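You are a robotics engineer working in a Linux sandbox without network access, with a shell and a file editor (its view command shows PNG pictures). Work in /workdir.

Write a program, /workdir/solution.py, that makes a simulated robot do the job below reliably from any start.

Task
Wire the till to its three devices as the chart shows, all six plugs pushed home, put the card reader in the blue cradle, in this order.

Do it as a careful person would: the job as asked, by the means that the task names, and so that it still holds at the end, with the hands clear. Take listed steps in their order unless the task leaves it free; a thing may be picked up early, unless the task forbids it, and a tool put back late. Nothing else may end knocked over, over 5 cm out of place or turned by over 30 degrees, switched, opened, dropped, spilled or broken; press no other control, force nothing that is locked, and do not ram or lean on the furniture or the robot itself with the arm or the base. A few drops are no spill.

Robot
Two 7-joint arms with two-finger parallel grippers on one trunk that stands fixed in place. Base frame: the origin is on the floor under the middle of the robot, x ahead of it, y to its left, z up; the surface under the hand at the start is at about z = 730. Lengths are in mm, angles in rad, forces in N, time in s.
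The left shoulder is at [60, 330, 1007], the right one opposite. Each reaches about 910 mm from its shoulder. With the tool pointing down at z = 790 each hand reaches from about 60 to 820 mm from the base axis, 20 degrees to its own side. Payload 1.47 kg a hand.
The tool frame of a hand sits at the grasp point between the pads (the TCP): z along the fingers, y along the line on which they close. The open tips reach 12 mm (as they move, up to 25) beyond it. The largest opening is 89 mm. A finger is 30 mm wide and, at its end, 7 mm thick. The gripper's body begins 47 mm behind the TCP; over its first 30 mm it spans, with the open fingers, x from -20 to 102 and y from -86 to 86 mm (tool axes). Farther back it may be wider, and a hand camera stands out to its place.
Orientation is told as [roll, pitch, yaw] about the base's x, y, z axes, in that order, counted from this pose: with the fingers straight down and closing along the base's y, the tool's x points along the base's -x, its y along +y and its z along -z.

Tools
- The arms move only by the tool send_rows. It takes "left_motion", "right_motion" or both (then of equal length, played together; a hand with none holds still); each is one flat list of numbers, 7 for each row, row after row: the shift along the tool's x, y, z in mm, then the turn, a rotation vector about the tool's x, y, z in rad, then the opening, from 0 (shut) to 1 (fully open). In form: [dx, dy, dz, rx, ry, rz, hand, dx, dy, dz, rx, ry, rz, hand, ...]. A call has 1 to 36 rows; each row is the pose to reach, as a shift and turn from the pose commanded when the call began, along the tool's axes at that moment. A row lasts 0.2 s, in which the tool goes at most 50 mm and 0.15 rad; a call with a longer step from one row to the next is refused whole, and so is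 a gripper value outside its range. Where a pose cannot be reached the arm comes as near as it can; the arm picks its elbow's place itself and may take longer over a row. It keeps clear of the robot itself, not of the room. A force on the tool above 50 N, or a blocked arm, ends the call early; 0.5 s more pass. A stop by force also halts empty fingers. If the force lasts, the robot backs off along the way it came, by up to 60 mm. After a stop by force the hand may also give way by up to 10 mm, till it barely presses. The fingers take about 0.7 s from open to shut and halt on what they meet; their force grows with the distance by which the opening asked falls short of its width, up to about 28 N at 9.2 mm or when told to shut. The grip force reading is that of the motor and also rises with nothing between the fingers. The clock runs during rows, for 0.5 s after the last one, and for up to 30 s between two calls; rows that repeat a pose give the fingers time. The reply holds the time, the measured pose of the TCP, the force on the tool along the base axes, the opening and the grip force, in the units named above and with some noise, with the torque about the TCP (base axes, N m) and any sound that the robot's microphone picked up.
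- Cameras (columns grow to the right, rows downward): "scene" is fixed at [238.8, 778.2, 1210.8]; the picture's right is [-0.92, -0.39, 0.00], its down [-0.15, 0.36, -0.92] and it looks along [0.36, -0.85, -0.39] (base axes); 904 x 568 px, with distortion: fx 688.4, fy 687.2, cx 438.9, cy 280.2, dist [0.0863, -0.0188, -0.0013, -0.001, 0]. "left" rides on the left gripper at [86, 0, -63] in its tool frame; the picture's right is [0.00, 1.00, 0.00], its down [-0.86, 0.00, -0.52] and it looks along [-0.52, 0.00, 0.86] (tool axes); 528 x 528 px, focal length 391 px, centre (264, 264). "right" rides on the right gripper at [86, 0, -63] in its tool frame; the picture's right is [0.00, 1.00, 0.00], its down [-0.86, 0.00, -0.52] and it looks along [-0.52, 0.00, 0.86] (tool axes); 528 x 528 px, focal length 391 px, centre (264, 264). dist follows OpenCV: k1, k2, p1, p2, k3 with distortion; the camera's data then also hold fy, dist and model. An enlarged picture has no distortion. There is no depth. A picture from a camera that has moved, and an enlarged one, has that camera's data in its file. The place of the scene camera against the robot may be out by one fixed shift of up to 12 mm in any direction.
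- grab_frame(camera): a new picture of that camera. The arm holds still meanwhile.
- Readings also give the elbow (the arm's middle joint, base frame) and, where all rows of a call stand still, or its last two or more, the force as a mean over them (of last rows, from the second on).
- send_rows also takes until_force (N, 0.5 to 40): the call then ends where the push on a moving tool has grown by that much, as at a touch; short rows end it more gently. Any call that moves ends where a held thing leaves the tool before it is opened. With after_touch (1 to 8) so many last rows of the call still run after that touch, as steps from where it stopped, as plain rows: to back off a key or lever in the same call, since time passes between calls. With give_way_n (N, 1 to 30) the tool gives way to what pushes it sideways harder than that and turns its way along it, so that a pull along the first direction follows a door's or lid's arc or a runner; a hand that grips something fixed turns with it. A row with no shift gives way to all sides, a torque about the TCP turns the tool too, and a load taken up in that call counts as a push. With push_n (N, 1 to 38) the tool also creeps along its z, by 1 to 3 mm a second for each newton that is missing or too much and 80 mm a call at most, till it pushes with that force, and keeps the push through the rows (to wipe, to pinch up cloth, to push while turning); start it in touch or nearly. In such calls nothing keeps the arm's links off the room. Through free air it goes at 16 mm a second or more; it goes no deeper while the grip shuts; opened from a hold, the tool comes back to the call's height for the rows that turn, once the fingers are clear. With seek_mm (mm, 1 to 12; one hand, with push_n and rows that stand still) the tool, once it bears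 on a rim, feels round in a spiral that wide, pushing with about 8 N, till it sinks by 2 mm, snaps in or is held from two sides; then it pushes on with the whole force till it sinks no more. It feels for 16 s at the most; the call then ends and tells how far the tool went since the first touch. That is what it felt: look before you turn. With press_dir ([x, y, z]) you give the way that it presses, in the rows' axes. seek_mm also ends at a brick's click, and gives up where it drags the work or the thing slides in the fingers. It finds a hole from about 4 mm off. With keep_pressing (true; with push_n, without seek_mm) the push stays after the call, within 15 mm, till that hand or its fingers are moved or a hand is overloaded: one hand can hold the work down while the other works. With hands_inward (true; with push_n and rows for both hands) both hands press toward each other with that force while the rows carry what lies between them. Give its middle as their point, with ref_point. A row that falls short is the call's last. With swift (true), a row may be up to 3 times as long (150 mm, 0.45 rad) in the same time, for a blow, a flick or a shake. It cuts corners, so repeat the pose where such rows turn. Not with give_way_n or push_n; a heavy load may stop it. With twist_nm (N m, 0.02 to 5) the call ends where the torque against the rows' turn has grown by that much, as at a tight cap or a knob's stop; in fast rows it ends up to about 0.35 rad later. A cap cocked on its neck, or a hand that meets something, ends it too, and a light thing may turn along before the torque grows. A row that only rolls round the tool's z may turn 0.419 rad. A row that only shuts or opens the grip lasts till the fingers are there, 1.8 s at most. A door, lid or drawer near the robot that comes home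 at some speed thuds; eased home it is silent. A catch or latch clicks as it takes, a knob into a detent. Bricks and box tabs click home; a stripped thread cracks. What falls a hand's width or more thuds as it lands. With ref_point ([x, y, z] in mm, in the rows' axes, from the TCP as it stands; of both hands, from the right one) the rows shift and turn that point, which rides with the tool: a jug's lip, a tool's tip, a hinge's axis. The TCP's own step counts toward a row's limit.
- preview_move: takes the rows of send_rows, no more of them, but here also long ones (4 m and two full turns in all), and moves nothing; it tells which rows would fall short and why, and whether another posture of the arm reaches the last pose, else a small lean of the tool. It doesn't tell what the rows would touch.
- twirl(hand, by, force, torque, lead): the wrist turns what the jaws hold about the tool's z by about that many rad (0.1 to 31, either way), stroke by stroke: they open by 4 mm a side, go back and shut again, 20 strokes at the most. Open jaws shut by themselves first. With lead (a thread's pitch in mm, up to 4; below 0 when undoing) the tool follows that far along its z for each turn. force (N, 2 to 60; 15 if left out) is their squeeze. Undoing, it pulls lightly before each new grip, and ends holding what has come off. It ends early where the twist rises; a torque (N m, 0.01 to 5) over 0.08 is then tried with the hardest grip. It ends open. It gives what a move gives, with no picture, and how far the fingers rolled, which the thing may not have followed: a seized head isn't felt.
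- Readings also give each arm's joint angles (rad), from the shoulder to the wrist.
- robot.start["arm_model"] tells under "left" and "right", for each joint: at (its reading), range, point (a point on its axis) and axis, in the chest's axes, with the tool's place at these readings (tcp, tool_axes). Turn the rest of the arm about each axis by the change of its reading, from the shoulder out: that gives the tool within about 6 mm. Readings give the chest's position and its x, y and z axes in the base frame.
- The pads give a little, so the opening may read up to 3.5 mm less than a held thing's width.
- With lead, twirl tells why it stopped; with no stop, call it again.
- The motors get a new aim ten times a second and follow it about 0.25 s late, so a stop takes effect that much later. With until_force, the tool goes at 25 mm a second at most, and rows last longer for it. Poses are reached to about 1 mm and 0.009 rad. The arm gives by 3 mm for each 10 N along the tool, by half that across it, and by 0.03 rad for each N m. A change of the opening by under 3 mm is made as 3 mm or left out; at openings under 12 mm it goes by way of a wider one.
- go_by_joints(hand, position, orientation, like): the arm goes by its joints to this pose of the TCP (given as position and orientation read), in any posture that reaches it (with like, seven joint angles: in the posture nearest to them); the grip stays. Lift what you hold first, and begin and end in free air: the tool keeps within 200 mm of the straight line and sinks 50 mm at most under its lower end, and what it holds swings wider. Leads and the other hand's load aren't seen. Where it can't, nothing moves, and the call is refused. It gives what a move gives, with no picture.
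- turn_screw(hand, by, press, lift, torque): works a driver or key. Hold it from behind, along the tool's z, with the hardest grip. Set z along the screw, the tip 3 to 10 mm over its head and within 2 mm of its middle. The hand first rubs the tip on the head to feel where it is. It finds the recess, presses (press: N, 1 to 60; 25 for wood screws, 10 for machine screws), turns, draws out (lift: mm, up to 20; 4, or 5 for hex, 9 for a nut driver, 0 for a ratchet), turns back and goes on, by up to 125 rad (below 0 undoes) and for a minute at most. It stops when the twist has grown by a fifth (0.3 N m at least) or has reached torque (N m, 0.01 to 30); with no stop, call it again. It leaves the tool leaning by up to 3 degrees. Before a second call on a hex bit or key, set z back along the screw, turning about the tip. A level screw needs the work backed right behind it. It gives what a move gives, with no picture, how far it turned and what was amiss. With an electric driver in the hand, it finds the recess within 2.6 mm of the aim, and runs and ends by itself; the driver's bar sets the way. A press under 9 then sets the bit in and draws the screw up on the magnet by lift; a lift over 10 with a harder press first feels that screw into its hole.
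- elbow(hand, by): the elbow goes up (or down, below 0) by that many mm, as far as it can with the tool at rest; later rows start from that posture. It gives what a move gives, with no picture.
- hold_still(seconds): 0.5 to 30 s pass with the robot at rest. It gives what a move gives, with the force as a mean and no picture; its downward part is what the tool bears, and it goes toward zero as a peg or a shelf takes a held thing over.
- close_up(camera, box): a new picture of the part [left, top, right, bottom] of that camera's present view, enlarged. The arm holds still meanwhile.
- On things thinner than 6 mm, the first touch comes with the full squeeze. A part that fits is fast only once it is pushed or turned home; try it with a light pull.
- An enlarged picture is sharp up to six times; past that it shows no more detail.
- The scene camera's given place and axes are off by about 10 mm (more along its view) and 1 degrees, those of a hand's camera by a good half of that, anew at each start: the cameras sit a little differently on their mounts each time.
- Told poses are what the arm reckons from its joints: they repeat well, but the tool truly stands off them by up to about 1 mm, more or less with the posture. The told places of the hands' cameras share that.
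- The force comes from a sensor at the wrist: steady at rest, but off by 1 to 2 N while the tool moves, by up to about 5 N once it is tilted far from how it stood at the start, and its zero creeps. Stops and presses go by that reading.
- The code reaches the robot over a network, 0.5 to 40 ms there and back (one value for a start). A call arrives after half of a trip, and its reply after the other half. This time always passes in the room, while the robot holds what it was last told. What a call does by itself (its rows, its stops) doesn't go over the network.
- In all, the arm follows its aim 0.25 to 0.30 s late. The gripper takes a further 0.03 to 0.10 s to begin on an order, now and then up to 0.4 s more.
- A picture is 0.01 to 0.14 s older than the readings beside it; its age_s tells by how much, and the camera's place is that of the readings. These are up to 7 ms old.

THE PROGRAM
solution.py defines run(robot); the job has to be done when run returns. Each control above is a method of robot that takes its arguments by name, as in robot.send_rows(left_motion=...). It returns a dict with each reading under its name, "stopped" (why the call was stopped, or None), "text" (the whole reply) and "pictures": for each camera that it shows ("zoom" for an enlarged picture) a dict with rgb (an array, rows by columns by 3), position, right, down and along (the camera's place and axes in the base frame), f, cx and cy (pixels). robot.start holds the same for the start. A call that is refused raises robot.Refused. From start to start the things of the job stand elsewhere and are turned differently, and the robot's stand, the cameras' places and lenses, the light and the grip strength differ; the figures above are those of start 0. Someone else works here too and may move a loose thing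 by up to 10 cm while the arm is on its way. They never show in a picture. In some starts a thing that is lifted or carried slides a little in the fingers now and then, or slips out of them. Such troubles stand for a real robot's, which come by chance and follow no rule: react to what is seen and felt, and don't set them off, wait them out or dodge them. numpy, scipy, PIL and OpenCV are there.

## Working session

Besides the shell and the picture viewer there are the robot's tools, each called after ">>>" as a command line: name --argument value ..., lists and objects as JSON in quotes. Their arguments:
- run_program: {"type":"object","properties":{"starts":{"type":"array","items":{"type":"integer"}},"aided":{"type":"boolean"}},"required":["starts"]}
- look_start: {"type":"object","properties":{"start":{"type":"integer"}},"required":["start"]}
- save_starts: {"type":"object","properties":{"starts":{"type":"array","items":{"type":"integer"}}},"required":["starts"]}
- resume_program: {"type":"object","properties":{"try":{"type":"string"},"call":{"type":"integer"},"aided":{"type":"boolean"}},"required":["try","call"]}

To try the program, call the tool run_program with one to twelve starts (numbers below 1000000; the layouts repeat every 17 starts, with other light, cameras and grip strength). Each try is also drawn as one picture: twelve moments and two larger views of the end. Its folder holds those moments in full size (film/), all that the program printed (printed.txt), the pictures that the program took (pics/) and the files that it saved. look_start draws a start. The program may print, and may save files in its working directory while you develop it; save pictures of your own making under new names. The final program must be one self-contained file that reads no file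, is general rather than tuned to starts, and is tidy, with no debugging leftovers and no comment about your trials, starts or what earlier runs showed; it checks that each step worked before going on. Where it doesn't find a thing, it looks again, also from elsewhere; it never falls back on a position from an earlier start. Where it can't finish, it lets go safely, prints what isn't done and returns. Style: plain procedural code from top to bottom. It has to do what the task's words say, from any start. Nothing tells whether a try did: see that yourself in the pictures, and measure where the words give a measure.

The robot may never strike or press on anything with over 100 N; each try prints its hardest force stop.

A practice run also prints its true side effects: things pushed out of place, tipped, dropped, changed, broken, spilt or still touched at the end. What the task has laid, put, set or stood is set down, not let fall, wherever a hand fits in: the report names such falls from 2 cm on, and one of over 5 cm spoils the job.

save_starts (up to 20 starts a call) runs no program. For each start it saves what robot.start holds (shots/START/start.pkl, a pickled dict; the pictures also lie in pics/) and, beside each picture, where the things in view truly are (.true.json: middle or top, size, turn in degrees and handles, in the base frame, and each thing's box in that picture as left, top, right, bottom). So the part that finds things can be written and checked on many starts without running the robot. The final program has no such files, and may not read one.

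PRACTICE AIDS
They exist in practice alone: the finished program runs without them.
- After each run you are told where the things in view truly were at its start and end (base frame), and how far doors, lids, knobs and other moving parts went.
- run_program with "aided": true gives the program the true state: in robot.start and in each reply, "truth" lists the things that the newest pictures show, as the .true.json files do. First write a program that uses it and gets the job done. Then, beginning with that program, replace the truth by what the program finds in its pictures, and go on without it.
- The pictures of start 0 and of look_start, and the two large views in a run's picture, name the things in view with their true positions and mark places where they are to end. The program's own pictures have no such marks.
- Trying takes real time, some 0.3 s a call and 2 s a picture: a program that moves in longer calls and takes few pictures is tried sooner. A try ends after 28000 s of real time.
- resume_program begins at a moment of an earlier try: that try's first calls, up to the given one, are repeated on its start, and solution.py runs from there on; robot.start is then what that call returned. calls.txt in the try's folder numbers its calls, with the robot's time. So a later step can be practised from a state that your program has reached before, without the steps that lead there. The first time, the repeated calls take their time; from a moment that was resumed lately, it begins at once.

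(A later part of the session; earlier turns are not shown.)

>>> run_program --starts '[18,20,21,23,27,28,30,32]' --aided true

```text
start 18: the program ran to its end; ended at 54 s after 41 calls; force stops 0; side effects: none; picture: runs/005_start18/film.png
truly, at the start (base frame, mm): blue lead middle [409.0, 279.0, 733.0]; blue plug middle [538.0, 309.0, 737.0], turned -120.0 degrees; blue plug middle [448.0, 153.0, 737.0], turned -120.0 degrees; yellow lead middle [546.0, 57.0, 733.0]; yellow plug middle [676.0, 131.0, 737.0], turned -108.0 degrees; yellow plug middle [609.0, -79.0, 737.0], turned -108.0 degrees; red lead middle [509.0, -243.0, 733.0]; red plug middle [618.0, -168.0, 737.0], turned -98.0 degrees; red plug middle [592.0, -346.0, 737.0], turned -98.0 degrees; card reader middle [585.0, -506.0, 744.0], turned 123.0 degrees; blue cradle top [743.0, -265.0, 760.0], turned -90.0 degrees
truly, at the end (base frame, mm): blue lead middle [409.0, 279.0, 733.0]; blue plug middle [538.0, 309.0, 737.0], turned -120.0 degrees; blue plug middle [448.0, 153.0, 737.0], turned -120.0 degrees; yellow lead middle [546.0, 57.0, 733.0]; yellow plug middle [676.0, 131.0, 737.0], turned -108.0 degrees; yellow plug middle [609.0, -79.0, 737.0], turned -108.0 degrees; red lead middle [509.0, -243.0, 733.0]; red plug middle [618.0, -168.0, 737.0], turned -98.0 degrees; red plug middle [592.0, -346.0, 737.0], turned -98.0 degrees; card reader middle [585.0, -506.0, 744.0], turned 123.0 degrees; blue cradle top [743.0, -265.0, 760.0], turned -90.0 degrees; breadcrumb price ticket middle [479.0, 650.0, 757.0], turned -90.0 degrees; ticket holder middle [480.0, 650.0, 738.0], turned -90.0 degrees; party balloon pack middle [547.0, -640.0, 787.0], turned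 -88.0 degrees; party whistle pack middle [547.0, -720.0, 787.0], turned -87.0 degrees
=0.0 stop=None pics [] 2.2
shot farleft (528, 528, 3) 391.0 264.0 264.0 1.4 
left goj [511.2 339.8 940.1] 0.63 [ 1.35 -0.97 -1.24  2.44 -1.16  0.97 -2.56] [1.328, -0.939, -1.237, 2.442, -1.136, 0.934, -2.578] t=37.9 p=[510.7, 339.5, 940.5] o=[-0.002, -0.401, -0.175] F=[0.2, -0.6, 0.1] T=[0.08, 0.01, 0.01] w=88.8 g=0.0 stop=None 0.1 1.6
shot farleft (528, 528, 3) 391.0 264.0 264.0 0.8 
left goj [519.6 165.2 952.2] 0.11 [ 0.22 -0.08  0.21  2.26 -0.37  0.74 -2.08] [0.234, -0.08, 0.194, 2.264, -0.374, 0.737, -2.079] t=40.4 p=[519.3, 165.5, 951.7] o=[0.002, -0.365, 0.382] F=[0.3, 0.0, 0.5] T=[-0.02, 0.07, -0.01] w=88.8 g=0.0 stop=None 0.1 2.2
shot farleft (528, 528, 3) 391.0 264.0 264.0 0.8 
left goj [516.1 213.  946. ] 0.65 [ 1.67 -0.9  -1.28  2.37 -1.12  0.94 -2.56] [1.66, -0.864, -1.278, 2.372, -1.096, 0.908, -2.567] t=42.9 p=[515.9, 212.9, 945.8] o=[0.002, -0.396, -0.416] F=[-0.1, 0.0, 0.0] T=[-0.02, -0.01, -0.02] w=88.8 g=0.0 stop=None 0.1 2.5
shot farleft (528, 528, 3) 391.0 264.0 264.0 1.3 
left goj [578.6 -85.6 874. ] 0.11 [ 0.95  0.66 -0.22  1.47 -0.32  0.9  -1.73] [0.93, 0.66, -0.195, 1.471, -0.347, 0.901, -1.717] t=45.6 p=[578.0, -85.9, 873.7] o=[-0.003, -0.416, 0.44] F=[0.5, 0.4, -0.1] T=[-0.05, 0.06, -0.03] w=88.8 g=0.0 stop=None 0.0 2.2
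shot nearleft (528, 528, 3) 391.0 264.0 264.0 0.8 
left goj [597.4 -90.  890.2] 0.07 [ 0.8   0.7  -0.15  1.32 -0.03  0.98 -2.43] [0.771, 0.698, -0.105, 1.312, -0.065, 0.99, -2.412] t=47.2 p=[597.1, -90.0, 890.6] o=[0.002, -0.188, 0.002] F=[-0.1, 0.0, 0.1] T=[0.01, -0.01, -0.01] w=88.8 g=0.1 stop=None 0.0 1.4
shot nearleft (528, 528, 3) 391.0 264.0 264.0 0.8 
left goj [578.6 -14.4 874. ] 0.24 [ 0.16  0.43  0.45  1.95 -0.55  0.44 -2.58] [0.152, 0.431, 0.466, 1.951, -0.574, 0.44, -2.557] t=48.8 p=[577.9, -14.7, 874.0] o=[0.004, -0.417, -0.434] F=[-0.2, 0.4, 0.2] T=[-0.05, -0.02, -0.03] w=88.8 g=0.1 stop=None 0.1 1.3
shot nearleft (528, 528, 3) 391.0 264.0 264.0 1.4 
left goj [ 506.7  145.  1065. ] 0.57 [-0.36  0.25  0.84  1.51 -0.1   1.63 -2.66] [-0.353, 0.246, 0.829, 1.515, -0.093, 1.63, -2.663] t=51.1 p=[507.0, 145.6, 1065.4] o=[0.0, 0.192, -0.002] F=[0.1, 0.0, 0.3] T=[0.01, 0.0, -0.01] w=88.8 g=0.0 stop=None 0.2 2.2
shot topleft (528, 528, 3) 391.0 264.0 264.0 0.9 
left goj [ 300  520 1080] 0.27 [ 0.02 -0.69 -0.47  2.23 -0.29  1.54 -2.59] [0.035, -0.689, -0.476, 2.236, -0.3, 1.539, -2.576] t=53.6 p=[299.8, 520.2, 1079.8] o=[0.002, -0.002, 0.903] F=[0.3, -0.3, 0.5] T=[0.04, 0.06, 0.0] w=88.8 g=0.0 stop=None 0.2 2.5

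start 20: the program ran to its end; ended at 55 s after 40 calls; force stops 0; side effects: none; picture: runs/005_start20/film.png
truly, at the start (base frame, mm): blue lead middle [576.0, 265.0, 733.0]; blue plug middle [654.0, 372.0, 737.0], turned -79.0 degrees; blue plug middle [688.0, 195.0, 737.0], turned -79.0 degrees; yellow lead middle [536.0, -3.0, 733.0]; yellow plug middle [615.0, 124.0, 737.0], turned -79.0 degrees; yellow plug middle [656.0, -92.0, 737.0], turned -79.0 degrees; red lead middle [614.0, -173.0, 733.0]; red plug middle [754.0, -144.0, 737.0], turned -125.0 degrees; red plug middle [650.0, -291.0, 737.0], turned -125.0 degrees; card reader middle [654.0, -432.0, 744.0], turned 90.0 degrees; blue cradle top [793.0, -215.0, 760.0], turned -90.0 degrees; tomato price ticket middle [529.0, 625.0, 757.0], turned -90.0 degrees; breadcrumb price ticket middle [529.0, 700.0, 757.0], turned -90.0 degrees; ticket holder middle [530.0, 700.0, 738.0], turned -90.0 degrees
truly, at the end (base frame, mm): blue lead middle [576.0, 265.0, 733.0]; blue plug middle [654.0, 372.0, 737.0], turned -79.0 degrees; blue plug middle [688.0, 195.0, 737.0], turned -79.0 degrees; yellow lead middle [536.0, -3.0, 733.0]; yellow plug middle [615.0, 124.0, 737.0], turned -79.0 degrees; yellow plug middle [656.0, -92.0, 737.0], turned -79.0 degrees; red lead middle [614.0, -173.0, 733.0]; red plug middle [650.0, -291.0, 737.0], turned -125.0 degrees; card reader middle [654.0, -432.0, 744.0], turned 90.0 degrees; blue cradle top [793.0, -215.0, 760.0], turned -90.0 degrees; party balloon pack middle [597.0, -590.0, 787.0], turned -88.0 degrees
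01, 0.01] w=88.7 g=0.0 stop=None 0.1 3.2
shot farleft (528, 528, 3) 391.0 264.0 264.0 0.8 
left goj [511.2 339.8 940.1] 0.63 [ 1.35 -0.97 -1.24  2.44 -1.16  0.96 -2.56] [1.33, -0.929, -1.241, 2.436, -1.129, 0.932, -2.585] t=39.7 p=[511.3, 339.8, 939.7] o=[0.002, -0.396, -0.178] F=[-0.4, 0.3, 0.3] T=[-0.03, -0.04, 0.01] w=88.7 g=0.1 stop=None 0.1 4.3
shot farleft (528, 528, 3) 391.0 264.0 264.0 1.4 
left goj [519.6 165.2 952.2] 0.16 [ 0.76 -0.08 -0.32  2.26 -0.43  0.75 -2.04] [0.749, -0.082, -0.312, 2.26, -0.431, 0.75, -2.033] t=41.7 p=[519.3, 164.8, 952.0] o=[-0.002, -0.365, 0.386] F=[-0.1, 0.0, 0.8] T=[0.0, 0.01, 0.0] w=88.7 g=0.1 stop=None 0.0 2.0
shot farleft (528, 528, 3) 391.0 264.0 264.0 0.8 
left goj [516.1 213.  946. ] 0.64 [ 1.66 -0.88 -1.28  2.37 -1.11  0.92 -2.57] [1.648, -0.848, -1.276, 2.377, -1.082, 0.89, -2.581] t=43.9 p=[515.5, 213.3, 945.5] o=[0.0, -0.398, -0.419] F=[0.0, 0.1, 0.3] T=[-0.02, 0.02, 0.0] w=88.7 g=0.1 stop=None 0.1 2.5
shot farleft (528, 528, 3) 391.0 264.0 264.0 0.8 
left goj [628.6 -35.6 874. ] 0.14 [ 0.87  0.68 -0.27  1.46 -0.27  0.85 -1.87] [0.867, 0.679, -0.264, 1.464, -0.276, 0.843, -1.866] t=46.5 p=[628.1, -35.8, 872.9] o=[0.0, -0.415, 0.433] F=[-0.1, 0.2, 0.3] T=[-0.02, 0.0, 0.0] w=88.7 g=0.1 stop=None 0.1 2.7
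shot nearleft (528, 528, 3) 391.0 264.0 264.0 1.3 
left goj [647.4 -40.  890.2] 0.1 [ 0.72  0.74 -0.19  1.25  0.03  1.   -2.57] [0.681, 0.744, -0.14, 1.244, -0.009, 1.002, -2.55] t=48.1 p=[648.1, -39.2, 890.8] o=[-0.002, -0.187, 0.004] F=[0.2, 0.6, 0.0] T=[-0.06, 0.04, 0.0] w=88.7 g=0.0 stop=None 0.0 1.3
shot nearleft (528, 528, 3) 391.0 264.0 264.0 0.8 
left goj [628.6  35.6 874. ] 0.39 [-0.19  0.57  0.74  1.86 -0.76  0.52 -2.59] [-0.192, 0.569, 0.738, 1.859, -0.756, 0.518, -2.59] t=49.9 p=[628.3, 35.3, 875.1] o=[-0.002, -0.419, -0.436] F=[0.0, 0.3, 0.6] T=[-0.01, 0.04, -0.01] w=88.7 g=0.1 stop=None 0.1 1.8
shot nearleft (528, 528, 3) 391.0 264.0 264.0 0.9 
left goj [ 556.7  195.  1065. ] 0.61 [-0.53  0.51  1.1   1.33 -0.35  1.74 -2.62] [-0.52, 0.494, 1.073, 1.328, -0.335, 1.728, -2.63] t=52.3 p=[557.3, 195.4, 1065.4] o=[-0.002, 0.192, 0.0] F=[-0.1, 0.5, 0.2] T=[-0.03, -0.03, 0.02] w=88.7 g=0.0 stop=None 0.2 2.0
shot topleft (528, 528, 3) 391.0 264.0 264.0 1.4 
left goj [ 300  520 1080] 0.31 [ 0.26 -0.78 -0.6   2.22 -0.41  1.6  -2.45] [0.265, -0.78, -0.604, 2.222, -0.414, 1.6, -2.443] t=55.2 p=[299.6, 519.9, 1080.3] o=[0.0, -0.001, 0.902] F=[-0.3, 0.1, 0.4] T=[-0.02, -0.06, 0.01] w=88.7 g=0.1 stop=None 0.2 2.4

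start 21: the program ran to its end; ended at 54 s after 40 calls; force stops 0; side effects: none; picture: runs/005_start21/film.png
truly, at the start (base frame, mm): blue lead middle [467.0, 110.0, 734.0]; blue plug middle [499.0, 239.0, 737.0], turned -56.0 degrees; blue plug middle [597.0, 88.0, 737.0], turned -57.0 degrees; yellow lead middle [518.0, 62.0, 733.0]; yellow plug middle [622.0, 170.0, 737.0], turned -91.0 degrees; yellow plug middle [619.0, -50.0, 737.0], turned -92.0 degrees; red lead middle [535.0, -360.0, 733.0]; red plug middle [604.0, -247.0, 737.0], turned -74.0 degrees; red plug middle [653.0, -420.0, 737.0], turned -74.0 degrees; card reader middle [563.0, -409.0, 747.0], turned 165.0 degrees; blue cradle top [743.0, -215.0, 760.0], turned -90.0 degrees; party whistle pack middle [613.0, -590.0, 787.0], turned -88.0 degrees
truly, at the end (base frame, mm): blue lead middle [467.0, 110.0, 734.0]; blue plug middle [499.0, 239.0, 737.0], turned -56.0 degrees; blue plug middle [597.0, 88.0, 737.0], turned -57.0 degrees; yellow lead middle [518.0, 62.0, 733.0]; yellow plug middle [622.0, 170.0, 737.0], turned -91.0 degrees; yellow plug middle [619.0, -50.0, 737.0], turned -92.0 degrees; red lead middle [535.0, -360.0, 733.0]; card reader middle [563.0, -409.0, 747.0], turned 165.0 degrees; blue cradle top [743.0, -215.0, 760.0], turned -90.0 degrees; party balloon pack middle [547.0, -590.0, 787.0], turned -88.0 degrees; party whistle pack middle [547.0, -670.0, 787.0], turned -87.0 degrees; party whistle pack middle [613.0, -590.0, 787.0], turned -88.0 degrees
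5, -0.01] w=88.9 g=0.0 stop=None 0.1 3.6
shot farleft (528, 528, 3) 391.0 264.0 264.0 1.4 
left goj [511.2 339.8 940.1] 0.63 [ 1.35 -0.98 -1.24  2.43 -1.17  0.98 -2.56] [1.337, -0.946, -1.243, 2.438, -1.143, 0.942, -2.574] t=38.8 p=[511.1, 339.0, 939.5] o=[0.0, -0.398, -0.176] F=[0.6, 0.0, 0.1] T=[0.0, 0.1, -0.01] w=88.9 g=0.0 stop=None 0.1 4.3
shot farleft (528, 528, 3) 391.0 264.0 264.0 0.8 
left goj [519.6 165.2 952.2] 0.16 [ 0.76 -0.08 -0.32  2.26 -0.43  0.75 -2.04] [0.74, -0.079, -0.304, 2.258, -0.428, 0.752, -2.037] t=40.6 p=[519.7, 165.1, 951.0] o=[0.002, -0.363, 0.384] F=[0.3, 0.2, 0.2] T=[-0.06, 0.06, -0.01] w=88.9 g=0.1 stop=None 0.0 2.0
shot farleft (528, 528, 3) 391.0 264.0 264.0 1.6 
left goj [516.1 213.  946. ] 0.65 [ 1.68 -0.91 -1.28  2.37 -1.13  0.95 -2.55] [1.662, -0.874, -1.278, 2.374, -1.107, 0.911, -2.566] t=42.6 p=[515.3, 212.0, 945.5] o=[0.002, -0.398, -0.421] F=[0.3, -0.5, 0.0] T=[0.06, 0.06, 0.01] w=88.9 g=0.1 stop=None 0.1 2.2
shot farleft (528, 528, 3) 391.0 264.0 264.0 0.9 
left goj [578.6 -35.6 874. ] 0.15 [ 0.95  0.55 -0.28  1.66 -0.33  0.8  -1.77] [0.925, 0.548, -0.251, 1.662, -0.346, 0.805, -1.763] t=45.1 p=[578.5, -35.8, 873.4] o=[0.002, -0.414, 0.434] F=[0.4, 0.3, 0.5] T=[-0.05, 0.09, -0.02] w=88.9 g=0.0 stop=None 0.1 2.7
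shot nearleft (528, 528, 3) 391.0 264.0 264.0 0.8 
left goj [597.4 -40.  890.2] 0.1 [ 0.8   0.59 -0.21  1.51  0.    0.9  -2.51] [0.782, 0.583, -0.19, 1.513, -0.009, 0.899, -2.508] t=46.8 p=[597.5, -39.8, 890.7] o=[0.0, -0.19, -0.002] F=[0.6, -0.1, -0.2] T=[0.0, 0.09, -0.01] w=88.9 g=0.0 stop=None 0.1 1.4
shot nearleft (528, 528, 3) 391.0 264.0 264.0 1.3 
left goj [578.6  35.6 874. ] 0.35 [-0.14  0.4   0.67  2.05 -0.65  0.41 -2.59] [-0.145, 0.4, 0.677, 2.058, -0.665, 0.412, -2.569] t=48.6 p=[578.1, 35.5, 874.6] o=[0.002, -0.421, -0.434] F=[0.9, -0.3, 0.0] T=[0.05, 0.14, -0.01] w=88.9 g=0.2 stop=None 0.1 1.5
shot nearleft (528, 528, 3) 391.0 264.0 264.0 0.9 
left goj [ 506.7  195.  1065. ] 0.73 [-0.84  0.36  1.35  1.58 -0.26  1.65 -2.62] [-0.843, 0.353, 1.339, 1.58, -0.251, 1.651, -2.63] t=51.0 p=[506.6, 194.9, 1065.5] o=[0.0, 0.192, -0.002] F=[-0.1, -0.3, 0.0] T=[0.06, 0.0, -0.01] w=88.9 g=0.0 stop=None 0.2 1.7
shot topleft (528, 528, 3) 391.0 264.0 264.0 0.8 
left goj [ 300  520 1080] 0.31 [ 0.26 -0.78 -0.6   2.22 -0.41  1.6  -2.45] [0.267, -0.778, -0.607, 2.22, -0.412, 1.6, -2.452] t=54.2 p=[300.1, 520.2, 1079.7] o=[0.0, 0.001, 0.895] F=[0.3, -0.4, -0.1] T=[0.07, 0.06, 0.0] w=88.9 g=0.0 stop=None 0.2 3.5

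start 23: the program ran to its end; ended at 56 s after 40 calls; force stops 0; side effects: none; picture: runs/005_start23/film.png
truly, at the start (base frame, mm): blue lead middle [452.0, 562.0, 733.0]; blue plug middle [580.0, 595.0, 737.0], turned -118.0 degrees; blue plug middle [494.0, 437.0, 737.0], turned -118.0 degrees; yellow lead middle [386.0, 138.0, 730.0]; yellow plug middle [440.0, 278.0, 737.0], turned -69.0 degrees; yellow plug middle [520.0, 73.0, 737.0], turned -69.0 degrees; red lead middle [528.0, -6.0, 734.0]; red plug middle [633.0, 87.0, 737.0], turned -94.0 degrees; red plug middle [621.0, -93.0, 737.0], turned -94.0 degrees; card reader middle [594.0, -213.0, 744.0], turned 76.0 degrees; blue cradle top [743.0, 35.0, 760.0], turned -90.0 degrees; party balloon pack middle [547.0, -340.0, 787.0], turned -88.0 degrees; party whistle pack middle [613.0, -340.0, 787.0], turned -88.0 degrees; party whistle pack middle [547.0, -420.0, 787.0], turned -87.0 degrees
truly, at the end (base frame, mm): blue lead middle [452.0, 562.0, 733.0]; blue plug middle [580.0, 595.0, 737.0], turned -118.0 degrees; blue plug middle [494.0, 437.0, 737.0], turned -118.0 degrees; yellow lead middle [386.0, 138.0, 730.0]; yellow plug middle [440.0, 278.0, 737.0], turned -69.0 degrees; yellow plug middle [520.0, 73.0, 737.0], turned -69.0 degrees; red lead middle [528.0, -6.0, 734.0]; red plug middle [633.0, 87.0, 737.0], turned -94.0 degrees; red plug middle [621.0, -93.0, 737.0], turned -94.0 degrees; card reader middle [594.0, -213.0, 744.0], turned 76.0 degrees; blue cradle top [743.0, 35.0, 760.0], turned -90.0 degrees; birthday candle pack middle [547.0, -500.0, 787.0], turned -94.0 degrees; party whistle pack middle [547.0, -420.0, 787.0], turned -87.0 degrees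; party balloon pack middle [547.0, -340.0, 787.0], turned -88.0 degrees; party balloon pack middle [613.0, -500.0, 787.0], turned -94.0 degrees; birthday candle pack middle [613.0, -420.0, 787.0], turned -87.0 degrees
w=88.7 g=0.0 stop=None 0.1 2.7
shot farleft (528, 528, 3) 391.0 264.0 264.0 0.9 
left goj [511.2 339.8 940.1] 0.63 [ 1.35 -0.99 -1.24  2.43 -1.17  0.98 -2.56] [1.339, -0.951, -1.241, 2.438, -1.148, 0.951, -2.569] t=35.4 p=[510.8, 339.4, 939.6] o=[0.002, -0.396, -0.176] F=[0.1, 0.1, 0.1] T=[-0.02, 0.02, 0.0] w=88.7 g=0.1 stop=None 0.1 3.5
shot farleft (528, 528, 3) 391.0 264.0 264.0 1.3 
left goj [519.6 165.2 952.2] 0.05 [ 0.33 -0.08  0.1   2.26 -0.38  0.74 -2.07] [0.339, -0.08, 0.094, 2.264, -0.387, 0.74, -2.066] t=37.8 p=[518.9, 164.5, 951.9] o=[0.002, -0.367, 0.382] F=[-0.2, -0.2, 0.1] T=[0.01, -0.03, 0.0] w=88.7 g=0.1 stop=None 0.1 1.9
shot farleft (528, 528, 3) 391.0 264.0 264.0 0.8 
left goj [516.1 213.  946. ] 0.65 [ 1.67 -0.91 -1.28  2.37 -1.13  0.94 -2.55] [1.66, -0.873, -1.276, 2.374, -1.103, 0.913, -2.569] t=40.4 p=[515.4, 212.7, 946.0] o=[0.002, -0.398, -0.419] F=[-0.1, 0.1, 0.2] T=[-0.01, 0.0, 0.01] w=88.7 g=0.1 stop=None 0.1 2.8
shot farleft (528, 528, 3) 391.0 264.0 264.0 1.3 
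left goj [578.6 214.4 874. ] 0.15 [ 0.57  0.17 -0.3   2.24 -0.5   0.47 -2.01] [0.548, 0.171, -0.283, 2.241, -0.501, 0.468, -2.012] t=42.5 p=[578.5, 214.6, 873.5] o=[-0.002, -0.414, 0.433] F=[0.0, 0.2, -0.2] T=[-0.01, 0.01, 0.01] w=88.7 g=0.1 stop=None 0.1 1.7
shot nearleft (528, 528, 3) 391.0 264.0 264.0 0.8 
left goj [597.4 210.  890.2] 0.46 [-0.55  0.34  0.83  2.02 -0.44  0.75 -2.61] [-0.536, 0.333, 0.817, 2.023, -0.424, 0.744, -2.616] t=44.6 p=[597.1, 210.3, 890.3] o=[-0.002, -0.188, 0.002] F=[0.3, 0.0, 0.2] T=[0.0, 0.03, 0.01] w=88.7 g=0.1 stop=None 0.1 1.8
shot nearleft (528, 528, 3) 391.0 264.0 264.0 0.8 
left goj [578.6 285.6 874. ] 1.04 [-1.38  1.01  1.54  2.25 -1.31  0.83 -2.71] [-1.381, 0.981, 1.527, 2.248, -1.292, 0.798, -2.716] t=47.3 p=[578.3, 285.0, 872.7] o=[0.0, -0.414, -0.438] F=[0.3, -0.2, 0.3] T=[0.03, 0.05, 0.01] w=88.7 g=0.1 stop=None 0.1 1.9
shot nearleft (528, 528, 3) 391.0 264.0 264.0 1.3 
left goj [ 506.7  445.  1065. ] 0.58 [ 1.96 -1.21 -1.08  1.49 -1.09  2.23 -2.58] [1.929, -1.176, -1.108, 1.506, -1.051, 2.189, -2.604] t=52.4 p=[506.6, 444.9, 1064.1] o=[-0.004, 0.192, -0.003] F=[-0.1, -0.1, 0.4] T=[0.03, -0.02, 0.0] w=88.7 g=0.0 stop=None 0.2 4.3
shot topleft (528, 528, 3) 391.0 264.0 264.0 1.3 
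left goj [ 300  520 1080] 0.31 [ 0.26 -0.78 -0.6   2.22 -0.41  1.6  -2.45] [0.264, -0.78, -0.604, 2.222, -0.414, 1.599, -2.45] t=56.0 p=[299.8, 520.5, 1080.1] o=[0.0, -0.003, 0.896] F=[0.2, -0.2, 0.0] T=[0.03, 0.03, 0.0] w=88.7 g=0.0 stop=None 0.2 3.3

start 27: the program ran to its end; ended at 55 s after 40 calls; force stops 0; side effects: none; picture: runs/005_start27/film.png
truly, at the start (base frame, mm): blue lead middle [443.0, 329.0, 733.0]; blue plug middle [526.0, 433.0, 737.0], turned -81.0 degrees; blue plug middle [553.0, 255.0, 737.0], turned -81.0 degrees; yellow lead middle [433.0, 34.0, 733.0]; yellow plug middle [489.0, 173.0, 737.0], turned -69.0 degrees; yellow plug middle [567.0, -33.0, 737.0], turned -69.0 degrees; red lead middle [552.0, -213.0, 733.0]; red plug middle [580.0, -88.0, 737.0], turned -53.0 degrees; red plug middle [689.0, -231.0, 737.0], turned -53.0 degrees; card reader middle [599.0, -381.0, 744.0], turned 144.0 degrees; blue cradle top [743.0, -165.0, 760.0], turned -90.0 degrees
truly, at the end (base frame, mm): blue lead middle [443.0, 329.0, 733.0]; blue plug middle [526.0, 433.0, 737.0], turned -81.0 degrees; blue plug middle [553.0, 255.0, 737.0], turned -81.0 degrees; yellow lead middle [433.0, 34.0, 733.0]; yellow plug middle [489.0, 173.0, 737.0], turned -69.0 degrees; yellow plug middle [567.0, -33.0, 737.0], turned -69.0 degrees; red lead middle [552.0, -213.0, 733.0]; red plug middle [580.0, -88.0, 737.0], turned -53.0 degrees; red plug middle [689.0, -231.0, 737.0], turned -53.0 degrees; card reader middle [599.0, -381.0, 744.0], turned 144.0 degrees; blue cradle top [743.0, -165.0, 760.0], turned -90.0 degrees; party balloon pack middle [547.0, -540.0, 787.0], turned -88.0 degrees; party whistle pack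 middle [547.0, -620.0, 787.0], turned -87.0 degrees; birthday candle pack middle [547.0, -700.0, 787.0], turned -94.0 degrees; party whistle pack middle [613.0, -540.0, 787.0], turned -88.0 degrees; birthday candle pack middle [613.0, -620.0, 787.0], turned -87.0 degrees
=0.0 stop=None 0.1 3.7
shot farleft (528, 528, 3) 391.0 264.0 264.0 1.4 
left goj [511.2 339.8 940.1] 0.63 [ 1.35 -0.97 -1.24  2.43 -1.16  0.97 -2.56] [1.332, -0.934, -1.239, 2.436, -1.136, 0.935, -2.576] t=38.4 p=[511.9, 340.0, 940.8] o=[0.002, -0.4, -0.173] F=[0.4, -0.1, -0.3] T=[0.01, 0.04, -0.01] w=88.9 g=0.1 stop=None 0.1 4.0
shot farleft (528, 528, 3) 391.0 264.0 264.0 0.8 
left goj [519.6 165.2 952.2] 0.16 [ 0.76 -0.08 -0.32  2.26 -0.43  0.75 -2.04] [0.763, -0.082, -0.321, 2.255, -0.435, 0.759, -2.033] t=40.2 p=[519.3, 165.1, 952.4] o=[0.005, -0.365, 0.382] F=[-0.1, 0.0, 0.1] T=[-0.01, -0.04, -0.01] w=88.9 g=0.1 stop=None 0.0 1.6
shot farleft (528, 528, 3) 391.0 264.0 264.0 1.4 
left goj [516.1 213.  946. ] 0.65 [ 1.66 -0.88 -1.28  2.37 -1.11  0.92 -2.57] [1.648, -0.848, -1.278, 2.374, -1.075, 0.888, -2.588] t=42.2 p=[515.9, 212.8, 946.2] o=[-0.004, -0.396, -0.42] F=[0.7, 0.1, -0.3] T=[0.0, 0.08, -0.03] w=88.9 g=0.1 stop=None 0.1 2.1
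shot farleft (528, 528, 3) 391.0 264.0 264.0 0.8 
left goj [578.6  14.4 874. ] 0.16 [ 0.92  0.45 -0.31  1.83 -0.36  0.72 -1.8 ] [0.89, 0.45, -0.276, 1.82, -0.382, 0.726, -1.784] t=44.5 p=[578.5, 13.6, 874.0] o=[0.001, -0.417, 0.438] F=[0.2, 0.1, 0.0] T=[-0.01, 0.0, 0.0] w=88.9 g=0.0 stop=None 0.1 2.4
shot nearleft (528, 528, 3) 391.0 264.0 264.0 0.8 
left goj [597.4  10.  890.2] 0.11 [ 0.73  0.49 -0.2   1.67 -0.01  0.83 -2.57] [0.716, 0.487, -0.18, 1.667, -0.023, 0.836, -2.564] t=46.1 p=[598.0, 10.9, 890.3] o=[0.0, -0.189, 0.002] F=[-0.1, 0.1, -0.2] T=[-0.02, -0.03, -0.01] w=88.9 g=0.0 stop=None 0.0 1.8
shot nearleft (528, 528, 3) 391.0 264.0 264.0 1.4 
left goj [578.6  85.6 874. ] 0.49 [-0.48  0.42  0.92  2.14 -0.76  0.42 -2.59] [-0.476, 0.414, 0.922, 2.136, -0.761, 0.419, -2.594] t=49.1 p=[578.2, 85.2, 874.4] o=[0.002, -0.415, -0.438] F=[0.6, 0.0, -0.3] T=[0.01, 0.09, -0.04] w=88.9 g=0.0 stop=None 0.1 2.7
shot nearleft (528, 528, 3) 391.0 264.0 264.0 0.9 
left goj [ 506.7  245.  1065. ] 0.83 [-1.06  0.49  1.56  1.61 -0.39  1.7  -2.61] [-1.056, 0.483, 1.559, 1.613, -0.389, 1.696, -2.615] t=51.5 p=[507.4, 244.3, 1065.2] o=[0.002, 0.192, -0.002] F=[-0.2, -0.1, 0.3] T=[0.03, -0.03, -0.01] w=88.9 g=0.0 stop=None 0.2 1.7
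shot topleft (528, 528, 3) 391.0 264.0 264.0 1.3 
left goj [ 300  520 1080] 0.25 [ 0.05 -0.69 -0.49  2.23 -0.3   1.54 -2.57] [0.061, -0.702, -0.494, 2.236, -0.312, 1.543, -2.564] t=54.7 p=[299.6, 520.4, 1079.9] o=[-0.002, -0.005, 0.901] F=[0.0, 0.1, 0.1] T=[-0.01, -0.01, 0.0] w=88.9 g=0.0 stop=None 0.2 3.1

start 28: the program ran to its end; ended at 55 s after 40 calls; force stops 0; side effects: none; picture: runs/005_start28/film.png
truly, at the start (base frame, mm): blue lead middle [653.0, 305.0, 733.0]; blue plug middle [755.0, 388.0, 737.0], turned -94.0 degrees; blue plug middle [744.0, 209.0, 737.0], turned -94.0 degrees; yellow lead middle [508.0, 29.0, 733.0]; yellow plug middle [635.0, 108.0, 737.0], turned -105.0 degrees; yellow plug middle [577.0, -104.0, 737.0], turned -105.0 degrees; red lead middle [570.0, -352.0, 733.0]; red plug middle [650.0, -247.0, 737.0], turned -80.0 degrees; red plug middle [680.0, -424.0, 737.0], turned -80.0 degrees; card reader middle [571.0, -388.0, 747.0], turned -96.0 degrees; blue cradle top [793.0, -215.0, 760.0], turned -90.0 degrees; party whistle pack middle [597.0, -670.0, 787.0], turned -87.0 degrees; party balloon pack middle [597.0, -590.0, 787.0], turned -88.0 degrees
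truly, at the end (base frame, mm): blue lead middle [653.0, 305.0, 733.0]; blue plug middle [755.0, 388.0, 737.0], turned -94.0 degrees; blue plug middle [744.0, 209.0, 737.0], turned -94.0 degrees; yellow lead middle [508.0, 29.0, 733.0]; yellow plug middle [635.0, 108.0, 737.0], turned -105.0 degrees; yellow plug middle [577.0, -104.0, 737.0], turned -105.0 degrees; red lead middle [570.0, -352.0, 733.0]; red plug middle [650.0, -247.0, 737.0], turned -80.0 degrees; red plug middle [680.0, -424.0, 737.0], turned -80.0 degrees; card reader middle [571.0, -388.0, 747.0], turned -96.0 degrees; blue cradle top [793.0, -215.0, 760.0], turned -90.0 degrees; party balloon pack middle [597.0, -590.0, 787.0], turned -88.0 degrees
.1 stop=None 0.1 3.2
shot farleft (528, 528, 3) 391.0 264.0 264.0 0.9 
left goj [511.2 339.8 940.1] 0.63 [ 1.36 -0.99 -1.24  2.43 -1.18  0.98 -2.56] [1.337, -0.953, -1.241, 2.44, -1.155, 0.948, -2.567] t=39.7 p=[511.4, 339.7, 939.9] o=[0.004, -0.403, -0.175] F=[0.3, -0.2, -0.1] T=[0.02, 0.04, 0.01] w=88.8 g=0.0 stop=None 0.1 4.6
shot farleft (528, 528, 3) 391.0 264.0 264.0 1.4 
left goj [519.6 165.2 952.2] 0.16 [ 0.76 -0.08 -0.32  2.26 -0.43  0.75 -2.04] [0.745, -0.08, -0.309, 2.258, -0.428, 0.752, -2.035] t=41.7 p=[519.6, 164.9, 951.9] o=[-0.002, -0.363, 0.388] F=[-0.1, -0.1, -0.3] T=[0.03, -0.04, 0.01] w=88.8 g=0.1 stop=None 0.0 2.3
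shot farleft (528, 528, 3) 391.0 264.0 264.0 0.8 
left goj [516.1 213.  946. ] 0.65 [ 1.66 -0.88 -1.28  2.37 -1.11  0.92 -2.57] [1.653, -0.853, -1.279, 2.374, -1.082, 0.892, -2.588] t=43.7 p=[516.0, 212.6, 945.5] o=[-0.004, -0.396, -0.424] F=[-0.3, -0.3, -0.6] T=[0.01, -0.07, 0.03] w=88.8 g=0.1 stop=None 0.1 2.2
shot farleft (528, 528, 3) 391.0 264.0 264.0 0.8 
left goj [628.6 -35.6 874. ] 0.13 [ 0.87  0.68 -0.27  1.46 -0.27  0.85 -1.87] [0.862, 0.679, -0.257, 1.463, -0.283, 0.845, -1.855] t=46.4 p=[628.4, -35.9, 873.4] o=[-0.004, -0.415, 0.441] F=[-0.2, -0.3, -0.2] T=[0.06, -0.06, 0.02] w=88.8 g=0.1 stop=None 0.1 2.6
shot nearleft (528, 528, 3) 391.0 264.0 264.0 1.4 
left goj [647.4 -40.  890.2] 0.01 [ 0.61  0.74 -0.02  1.25 -0.11  1.   -2.5 ] [0.602, 0.738, -0.014, 1.246, -0.112, 1.004, -2.499] t=47.9 p=[647.5, -40.3, 890.3] o=[0.0, -0.188, -0.002] F=[0.1, 0.0, 0.0] T=[-0.01, 0.01, 0.0] w=88.8 g=0.0 stop=None 0.1 1.3
shot nearleft (528, 528, 3) 391.0 264.0 264.0 0.8 
left goj [628.6  35.6 874. ] 0.39 [-0.19  0.57  0.74  1.86 -0.76  0.52 -2.59] [-0.185, 0.567, 0.733, 1.857, -0.757, 0.52, -2.592] t=49.6 p=[628.6, 35.4, 874.6] o=[0.005, -0.419, -0.444] F=[0.3, -0.7, -0.6] T=[0.06, 0.0, 0.04] w=88.8 g=0.1 stop=None 0.1 1.7
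shot nearleft (528, 528, 3) 391.0 264.0 264.0 0.8 
left goj [ 556.7  195.  1065. ] 0.6 [-0.53  0.51  1.11  1.33 -0.36  1.74 -2.62] [-0.525, 0.503, 1.086, 1.326, -0.344, 1.733, -2.625] t=52.1 p=[557.0, 195.3, 1065.1] o=[-0.002, 0.194, 0.0] F=[-0.1, -0.2, 0.3] T=[0.05, -0.02, 0.0] w=88.8 g=0.1 stop=None 0.2 2.5
shot topleft (528, 528, 3) 391.0 264.0 264.0 1.3 
left goj [ 300  520 1080] 0.31 [ 0.26 -0.78 -0.6   2.22 -0.41  1.6  -2.45] [0.264, -0.784, -0.606, 2.224, -0.41, 1.599, -2.447] t=54.9 p=[299.2, 520.1, 1080.1] o=[-0.005, 0.0, 0.901] F=[-0.6, 0.0, 0.1] T=[0.02, -0.08, 0.01] w=88.8 g=0.0 stop=None 0.2 2.8

start 30: the program ran to its end; ended at 49 s after 40 calls; force stops 0; side effects: none; picture: runs/005_start30/film.png
truly, at the start (base frame, mm): blue lead middle [500.0, 355.0, 733.0]; blue plug middle [622.0, 408.0, 737.0], turned -109.0 degrees; blue plug middle [562.0, 238.0, 737.0], turned -109.0 degrees; yellow lead middle [611.0, 60.0, 733.0]; yellow plug middle [646.0, 202.0, 737.0], turned -62.0 degrees; yellow plug middle [749.0, 8.0, 737.0], turned -62.0 degrees; red lead middle [521.0, -92.0, 733.0]; red plug middle [577.0, 28.0, 737.0], turned -68.0 degrees; red plug middle [645.0, -139.0, 737.0], turned -68.0 degrees; card reader middle [610.0, -276.0, 744.0], turned 50.0 degrees; blue cradle top [793.0, -65.0, 760.0], turned -90.0 degrees
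truly, at the end (base frame, mm): blue lead middle [500.0, 355.0, 733.0]; blue plug middle [622.0, 408.0, 737.0], turned -109.0 degrees; blue plug middle [562.0, 238.0, 737.0], turned -109.0 degrees; yellow lead middle [611.0, 60.0, 733.0]; yellow plug middle [646.0, 202.0, 737.0], turned -62.0 degrees; red lead middle [521.0, -92.0, 733.0]; red plug middle [577.0, 28.0, 737.0], turned -68.0 degrees; red plug middle [645.0, -139.0, 737.0], turned -68.0 degrees; card reader middle [610.0, -276.0, 744.0], turned 50.0 degrees; blue cradle top [793.0, -65.0, 760.0], turned -90.0 degrees; party whistle pack middle [597.0, -520.0, 787.0], turned -87.0 degrees; birthday candle pack middle [597.0, -600.0, 787.0], turned -94.0 degrees; party balloon pack middle [597.0, -440.0, 787.0], turned -88.0 degrees
0.0, 0.0] w=88.9 g=0.2 stop=None 0.1 2.5
shot farleft (528, 528, 3) 391.0 264.0 264.0 0.8 
left goj [511.2 339.8 940.1] 0.63 [ 1.36 -0.99 -1.24  2.43 -1.18  0.98 -2.56] [1.342, -0.951, -1.243, 2.433, -1.143, 0.953, -2.576] t=33.2 p=[511.2, 339.4, 939.9] o=[0.0, -0.394, -0.176] F=[-0.4, 0.0, -0.2] T=[0.0, -0.06, -0.01] w=88.9 g=0.1 stop=None 0.1 3.3
shot farleft (528, 528, 3) 391.0 264.0 264.0 1.5 
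left goj [519.6 165.2 952.2] 0.16 [ 0.76 -0.08 -0.32  2.26 -0.43  0.75 -2.04] [0.714, -0.079, -0.276, 2.255, -0.424, 0.754, -2.039] t=35.1 p=[519.9, 164.7, 951.9] o=[0.002, -0.363, 0.386] F=[-0.3, -0.6, 0.3] T=[0.05, -0.03, 0.01] w=88.9 g=0.0 stop=None 0.0 1.9
shot farleft (528, 528, 3) 391.0 264.0 264.0 0.8 
left goj [516.1 213.  946. ] 0.65 [ 1.67 -0.89 -1.28  2.37 -1.11  0.92 -2.56] [1.651, -0.853, -1.279, 2.375, -1.087, 0.89, -2.583] t=37.2 p=[516.1, 213.1, 945.3] o=[0.0, -0.4, -0.422] F=[-0.3, -0.2, 0.2] T=[0.03, -0.02, 0.01] w=88.9 g=0.0 stop=None 0.1 2.0
shot farleft (528, 528, 3) 391.0 264.0 264.0 0.8 
left goj [628.6 114.4 874. ] 0.11 [ 0.24  0.42  0.22  1.87 -0.65  0.7  -1.8 ] [0.237, 0.417, 0.227, 1.866, -0.661, 0.7, -1.792] t=39.9 p=[628.4, 113.9, 873.8] o=[0.002, -0.417, 0.438] F=[0.0, -0.1, 0.0] T=[0.01, 0.0, -0.01] w=88.9 g=0.1 stop=None 0.1 2.9
shot nearleft (528, 528, 3) 391.0 264.0 264.0 1.3 
left goj [647.4 110.  890.2] 0.18 [ 0.11  0.5   0.33  1.67 -0.3   0.84 -2.58] [0.075, 0.506, 0.363, 1.667, -0.323, 0.845, -2.564] t=41.5 p=[647.9, 109.8, 889.8] o=[-0.002, -0.187, 0.002] F=[0.0, 0.0, 0.1] T=[0.0, 0.0, -0.01] w=88.9 g=0.0 stop=None 0.1 1.4
shot nearleft (528, 528, 3) 391.0 264.0 264.0 0.8 
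left goj [628.6 185.6 874. ] 0.71 [-0.93  0.81  1.29  2.03 -1.16  0.69 -2.61] [-0.925, 0.787, 1.276, 2.033, -1.131, 0.67, -2.621] t=43.5 p=[628.0, 185.2, 874.6] o=[-0.001, -0.415, -0.433] F=[-0.3, 0.0, 0.0] T=[0.0, -0.04, -0.01] w=88.9 g=0.0 stop=None 0.1 1.5
shot nearleft (528, 528, 3) 391.0 264.0 264.0 0.8 
left goj [ 556.7  345.  1065. ] 0.93 [-0.99  0.84  1.65  1.37 -0.76  1.93 -2.63] [-0.986, 0.812, 1.613, 1.367, -0.735, 1.916, -2.653] t=45.9 p=[557.1, 345.7, 1065.3] o=[0.002, 0.196, 0.0] F=[0.0, 0.3, 0.3] T=[-0.01, 0.0, 0.0] w=88.9 g=0.0 stop=None 0.2 1.7
shot topleft (528, 528, 3) 391.0 264.0 264.0 1.3 
left goj [ 300  520 1080] 0.31 [ 0.26 -0.78 -0.6   2.22 -0.41  1.6  -2.45] [0.262, -0.78, -0.602, 2.224, -0.412, 1.599, -2.45] t=49.3 p=[299.7, 519.3, 1079.4] o=[0.002, 0.0, 0.897] F=[0.1, 0.0, 0.0] T=[0.01, 0.01, 0.0] w=88.9 g=0.0 stop=None 0.2 3.2

start 32: the program ran to its end; ended at 56 s after 40 calls; force stops 0; side effects: none; picture: runs/005_start32/film.png
truly, at the start (base frame, mm): blue lead middle [622.0, 312.0, 733.0]; blue plug middle [642.0, 442.0, 737.0], turned -51.0 degrees; blue plug middle [754.0, 302.0, 737.0], turned -52.0 degrees; yellow lead middle [549.0, 248.0, 734.0]; yellow plug middle [689.0, 277.0, 738.0], turned -131.0 degrees; yellow plug middle [567.0, 94.0, 737.0], turned -126.0 degrees; red lead middle [520.0, -128.0, 733.0]; red plug middle [619.0, -39.0, 737.0], turned -91.0 degrees; red plug middle [615.0, -219.0, 737.0], turned -91.0 degrees; card reader middle [576.0, -293.0, 744.0], turned -111.0 degrees; blue cradle top [793.0, -115.0, 760.0], turned -90.0 degrees; tomato price ticket middle [529.0, 725.0, 757.0], turned -90.0 degrees; breadcrumb price ticket middle [529.0, 800.0, 757.0], turned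 -90.0 degrees
truly, at the end (base frame, mm): blue lead middle [622.0, 312.0, 733.0]; blue plug middle [642.0, 442.0, 737.0], turned -51.0 degrees; blue plug middle [754.0, 302.0, 737.0], turned -52.0 degrees; yellow lead middle [549.0, 248.0, 734.0]; yellow plug middle [689.0, 277.0, 738.0], turned -131.0 degrees; yellow plug middle [567.0, 94.0, 737.0], turned -126.0 degrees; red lead middle [520.0, -128.0, 733.0]; red plug middle [619.0, -39.0, 737.0], turned -91.0 degrees; red plug middle [615.0, -219.0, 737.0], turned -91.0 degrees; card reader middle [576.0, -293.0, 744.0], turned -111.0 degrees; blue cradle top [793.0, -115.0, 760.0], turned -90.0 degrees; party balloon pack middle [597.0, -490.0, 787.0], turned -88.0 degrees; party whistle pack middle [597.0, -570.0, 787.0], turned -87.0 degrees; birthday candle pack middle [597.0, -650.0, 787.0], turned -94.0 degrees
=0.0 stop=None 0.1 3.2
shot farleft (528, 528, 3) 391.0 264.0 264.0 1.4 
left goj [511.2 339.8 940.1] 0.63 [ 1.33 -0.94 -1.24  2.44 -1.14  0.94 -2.57] [1.321, -0.908, -1.237, 2.44, -1.117, 0.915, -2.585] t=38.7 p=[511.6, 339.3, 940.3] o=[0.003, -0.398, -0.175] F=[-0.2, -0.2, -0.3] T=[0.02, -0.05, 0.01] w=88.8 g=0.0 stop=None 0.1 3.7
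shot farleft (528, 528, 3) 391.0 264.0 264.0 0.9 
left goj [519.6 165.2 952.2] 0.16 [ 0.76 -0.08 -0.32  2.26 -0.43  0.75 -2.04] [0.749, -0.079, -0.314, 2.255, -0.422, 0.754, -2.042] t=41.4 p=[520.1, 165.4, 952.2] o=[0.0, -0.361, 0.386] F=[-0.5, 0.1, 0.1] T=[0.0, -0.06, -0.02] w=88.8 g=0.1 stop=None 0.0 2.3
shot farleft (528, 528, 3) 391.0 264.0 264.0 1.4 
left goj [516.1 213.  946. ] 0.65 [ 1.66 -0.89 -1.28  2.37 -1.11  0.92 -2.56] [1.646, -0.853, -1.276, 2.377, -1.086, 0.894, -2.585] t=43.5 p=[515.4, 213.7, 945.9] o=[0.002, -0.398, -0.424] F=[-0.2, 0.2, -0.1] T=[-0.02, -0.03, 0.0] w=88.8 g=0.1 stop=None 0.1 1.7
shot farleft (528, 528, 3) 391.0 264.0 264.0 1.0 
left goj [628.6  64.4 874. ] 0.02 [ 0.56  0.48 -0.04  1.76 -0.5   0.72 -1.84] [0.539, 0.476, -0.019, 1.763, -0.515, 0.724, -1.824] t=45.9 p=[628.7, 64.7, 873.9] o=[0.005, -0.419, 0.435] F=[-0.5, 0.0, -0.1] T=[0.0, -0.07, -0.01] w=88.8 g=0.1 stop=None 0.1 2.2
shot nearleft (528, 528, 3) 391.0 264.0 264.0 0.8 
left goj [647.4  60.  890.2] 0.08 [ 0.34  0.55  0.14  1.57 -0.21  0.87 -2.57] [0.29, 0.553, 0.204, 1.566, -0.251, 0.878, -2.543] t=47.6 p=[647.2, 60.8, 890.3] o=[0.003, -0.19, -0.003] F=[-0.3, -0.1, -0.1] T=[0.02, -0.05, 0.0] w=88.8 g=0.1 stop=None 0.1 1.6
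shot nearleft (528, 528, 3) 391.0 264.0 264.0 1.5 
left goj [628.6 135.6 874. ] 0.59 [-0.71  0.67  1.11  1.99 -1.    0.58 -2.6 ] [-0.696, 0.656, 1.1, 1.997, -0.988, 0.572, -2.604] t=50.4 p=[628.9, 135.6, 874.5] o=[0.0, -0.419, -0.434] F=[-0.3, 0.1, -0.2] T=[-0.01, -0.05, 0.0] w=88.8 g=0.1 stop=None 0.1 2.5
shot nearleft (528, 528, 3) 391.0 264.0 264.0 0.8 
left goj [ 556.7  295.  1065. ] 0.79 [-0.9   0.71  1.5   1.38 -0.61  1.84 -2.62] [-0.901, 0.684, 1.482, 1.389, -0.59, 1.824, -2.637] t=52.8 p=[556.6, 294.3, 1064.9] o=[-0.002, 0.192, 0.002] F=[-0.5, -0.6, -0.1] T=[0.1, -0.07, -0.02] w=88.8 g=0.1 stop=None 0.2 2.3
shot topleft (528, 528, 3) 391.0 264.0 264.0 1.4 
left goj [ 300  520 1080] 0.31 [ 0.26 -0.78 -0.6   2.22 -0.41  1.6  -2.45] [0.267, -0.78, -0.606, 2.222, -0.412, 1.599, -2.449] t=56.1 p=[300.3, 519.6, 1080.0] o=[-0.002, 0.0, 0.897] F=[-0.5, -0.1, 0.4] T=[0.01, -0.08, 0.0] w=88.8 g=0.1 stop=None 0.2 3.4
```

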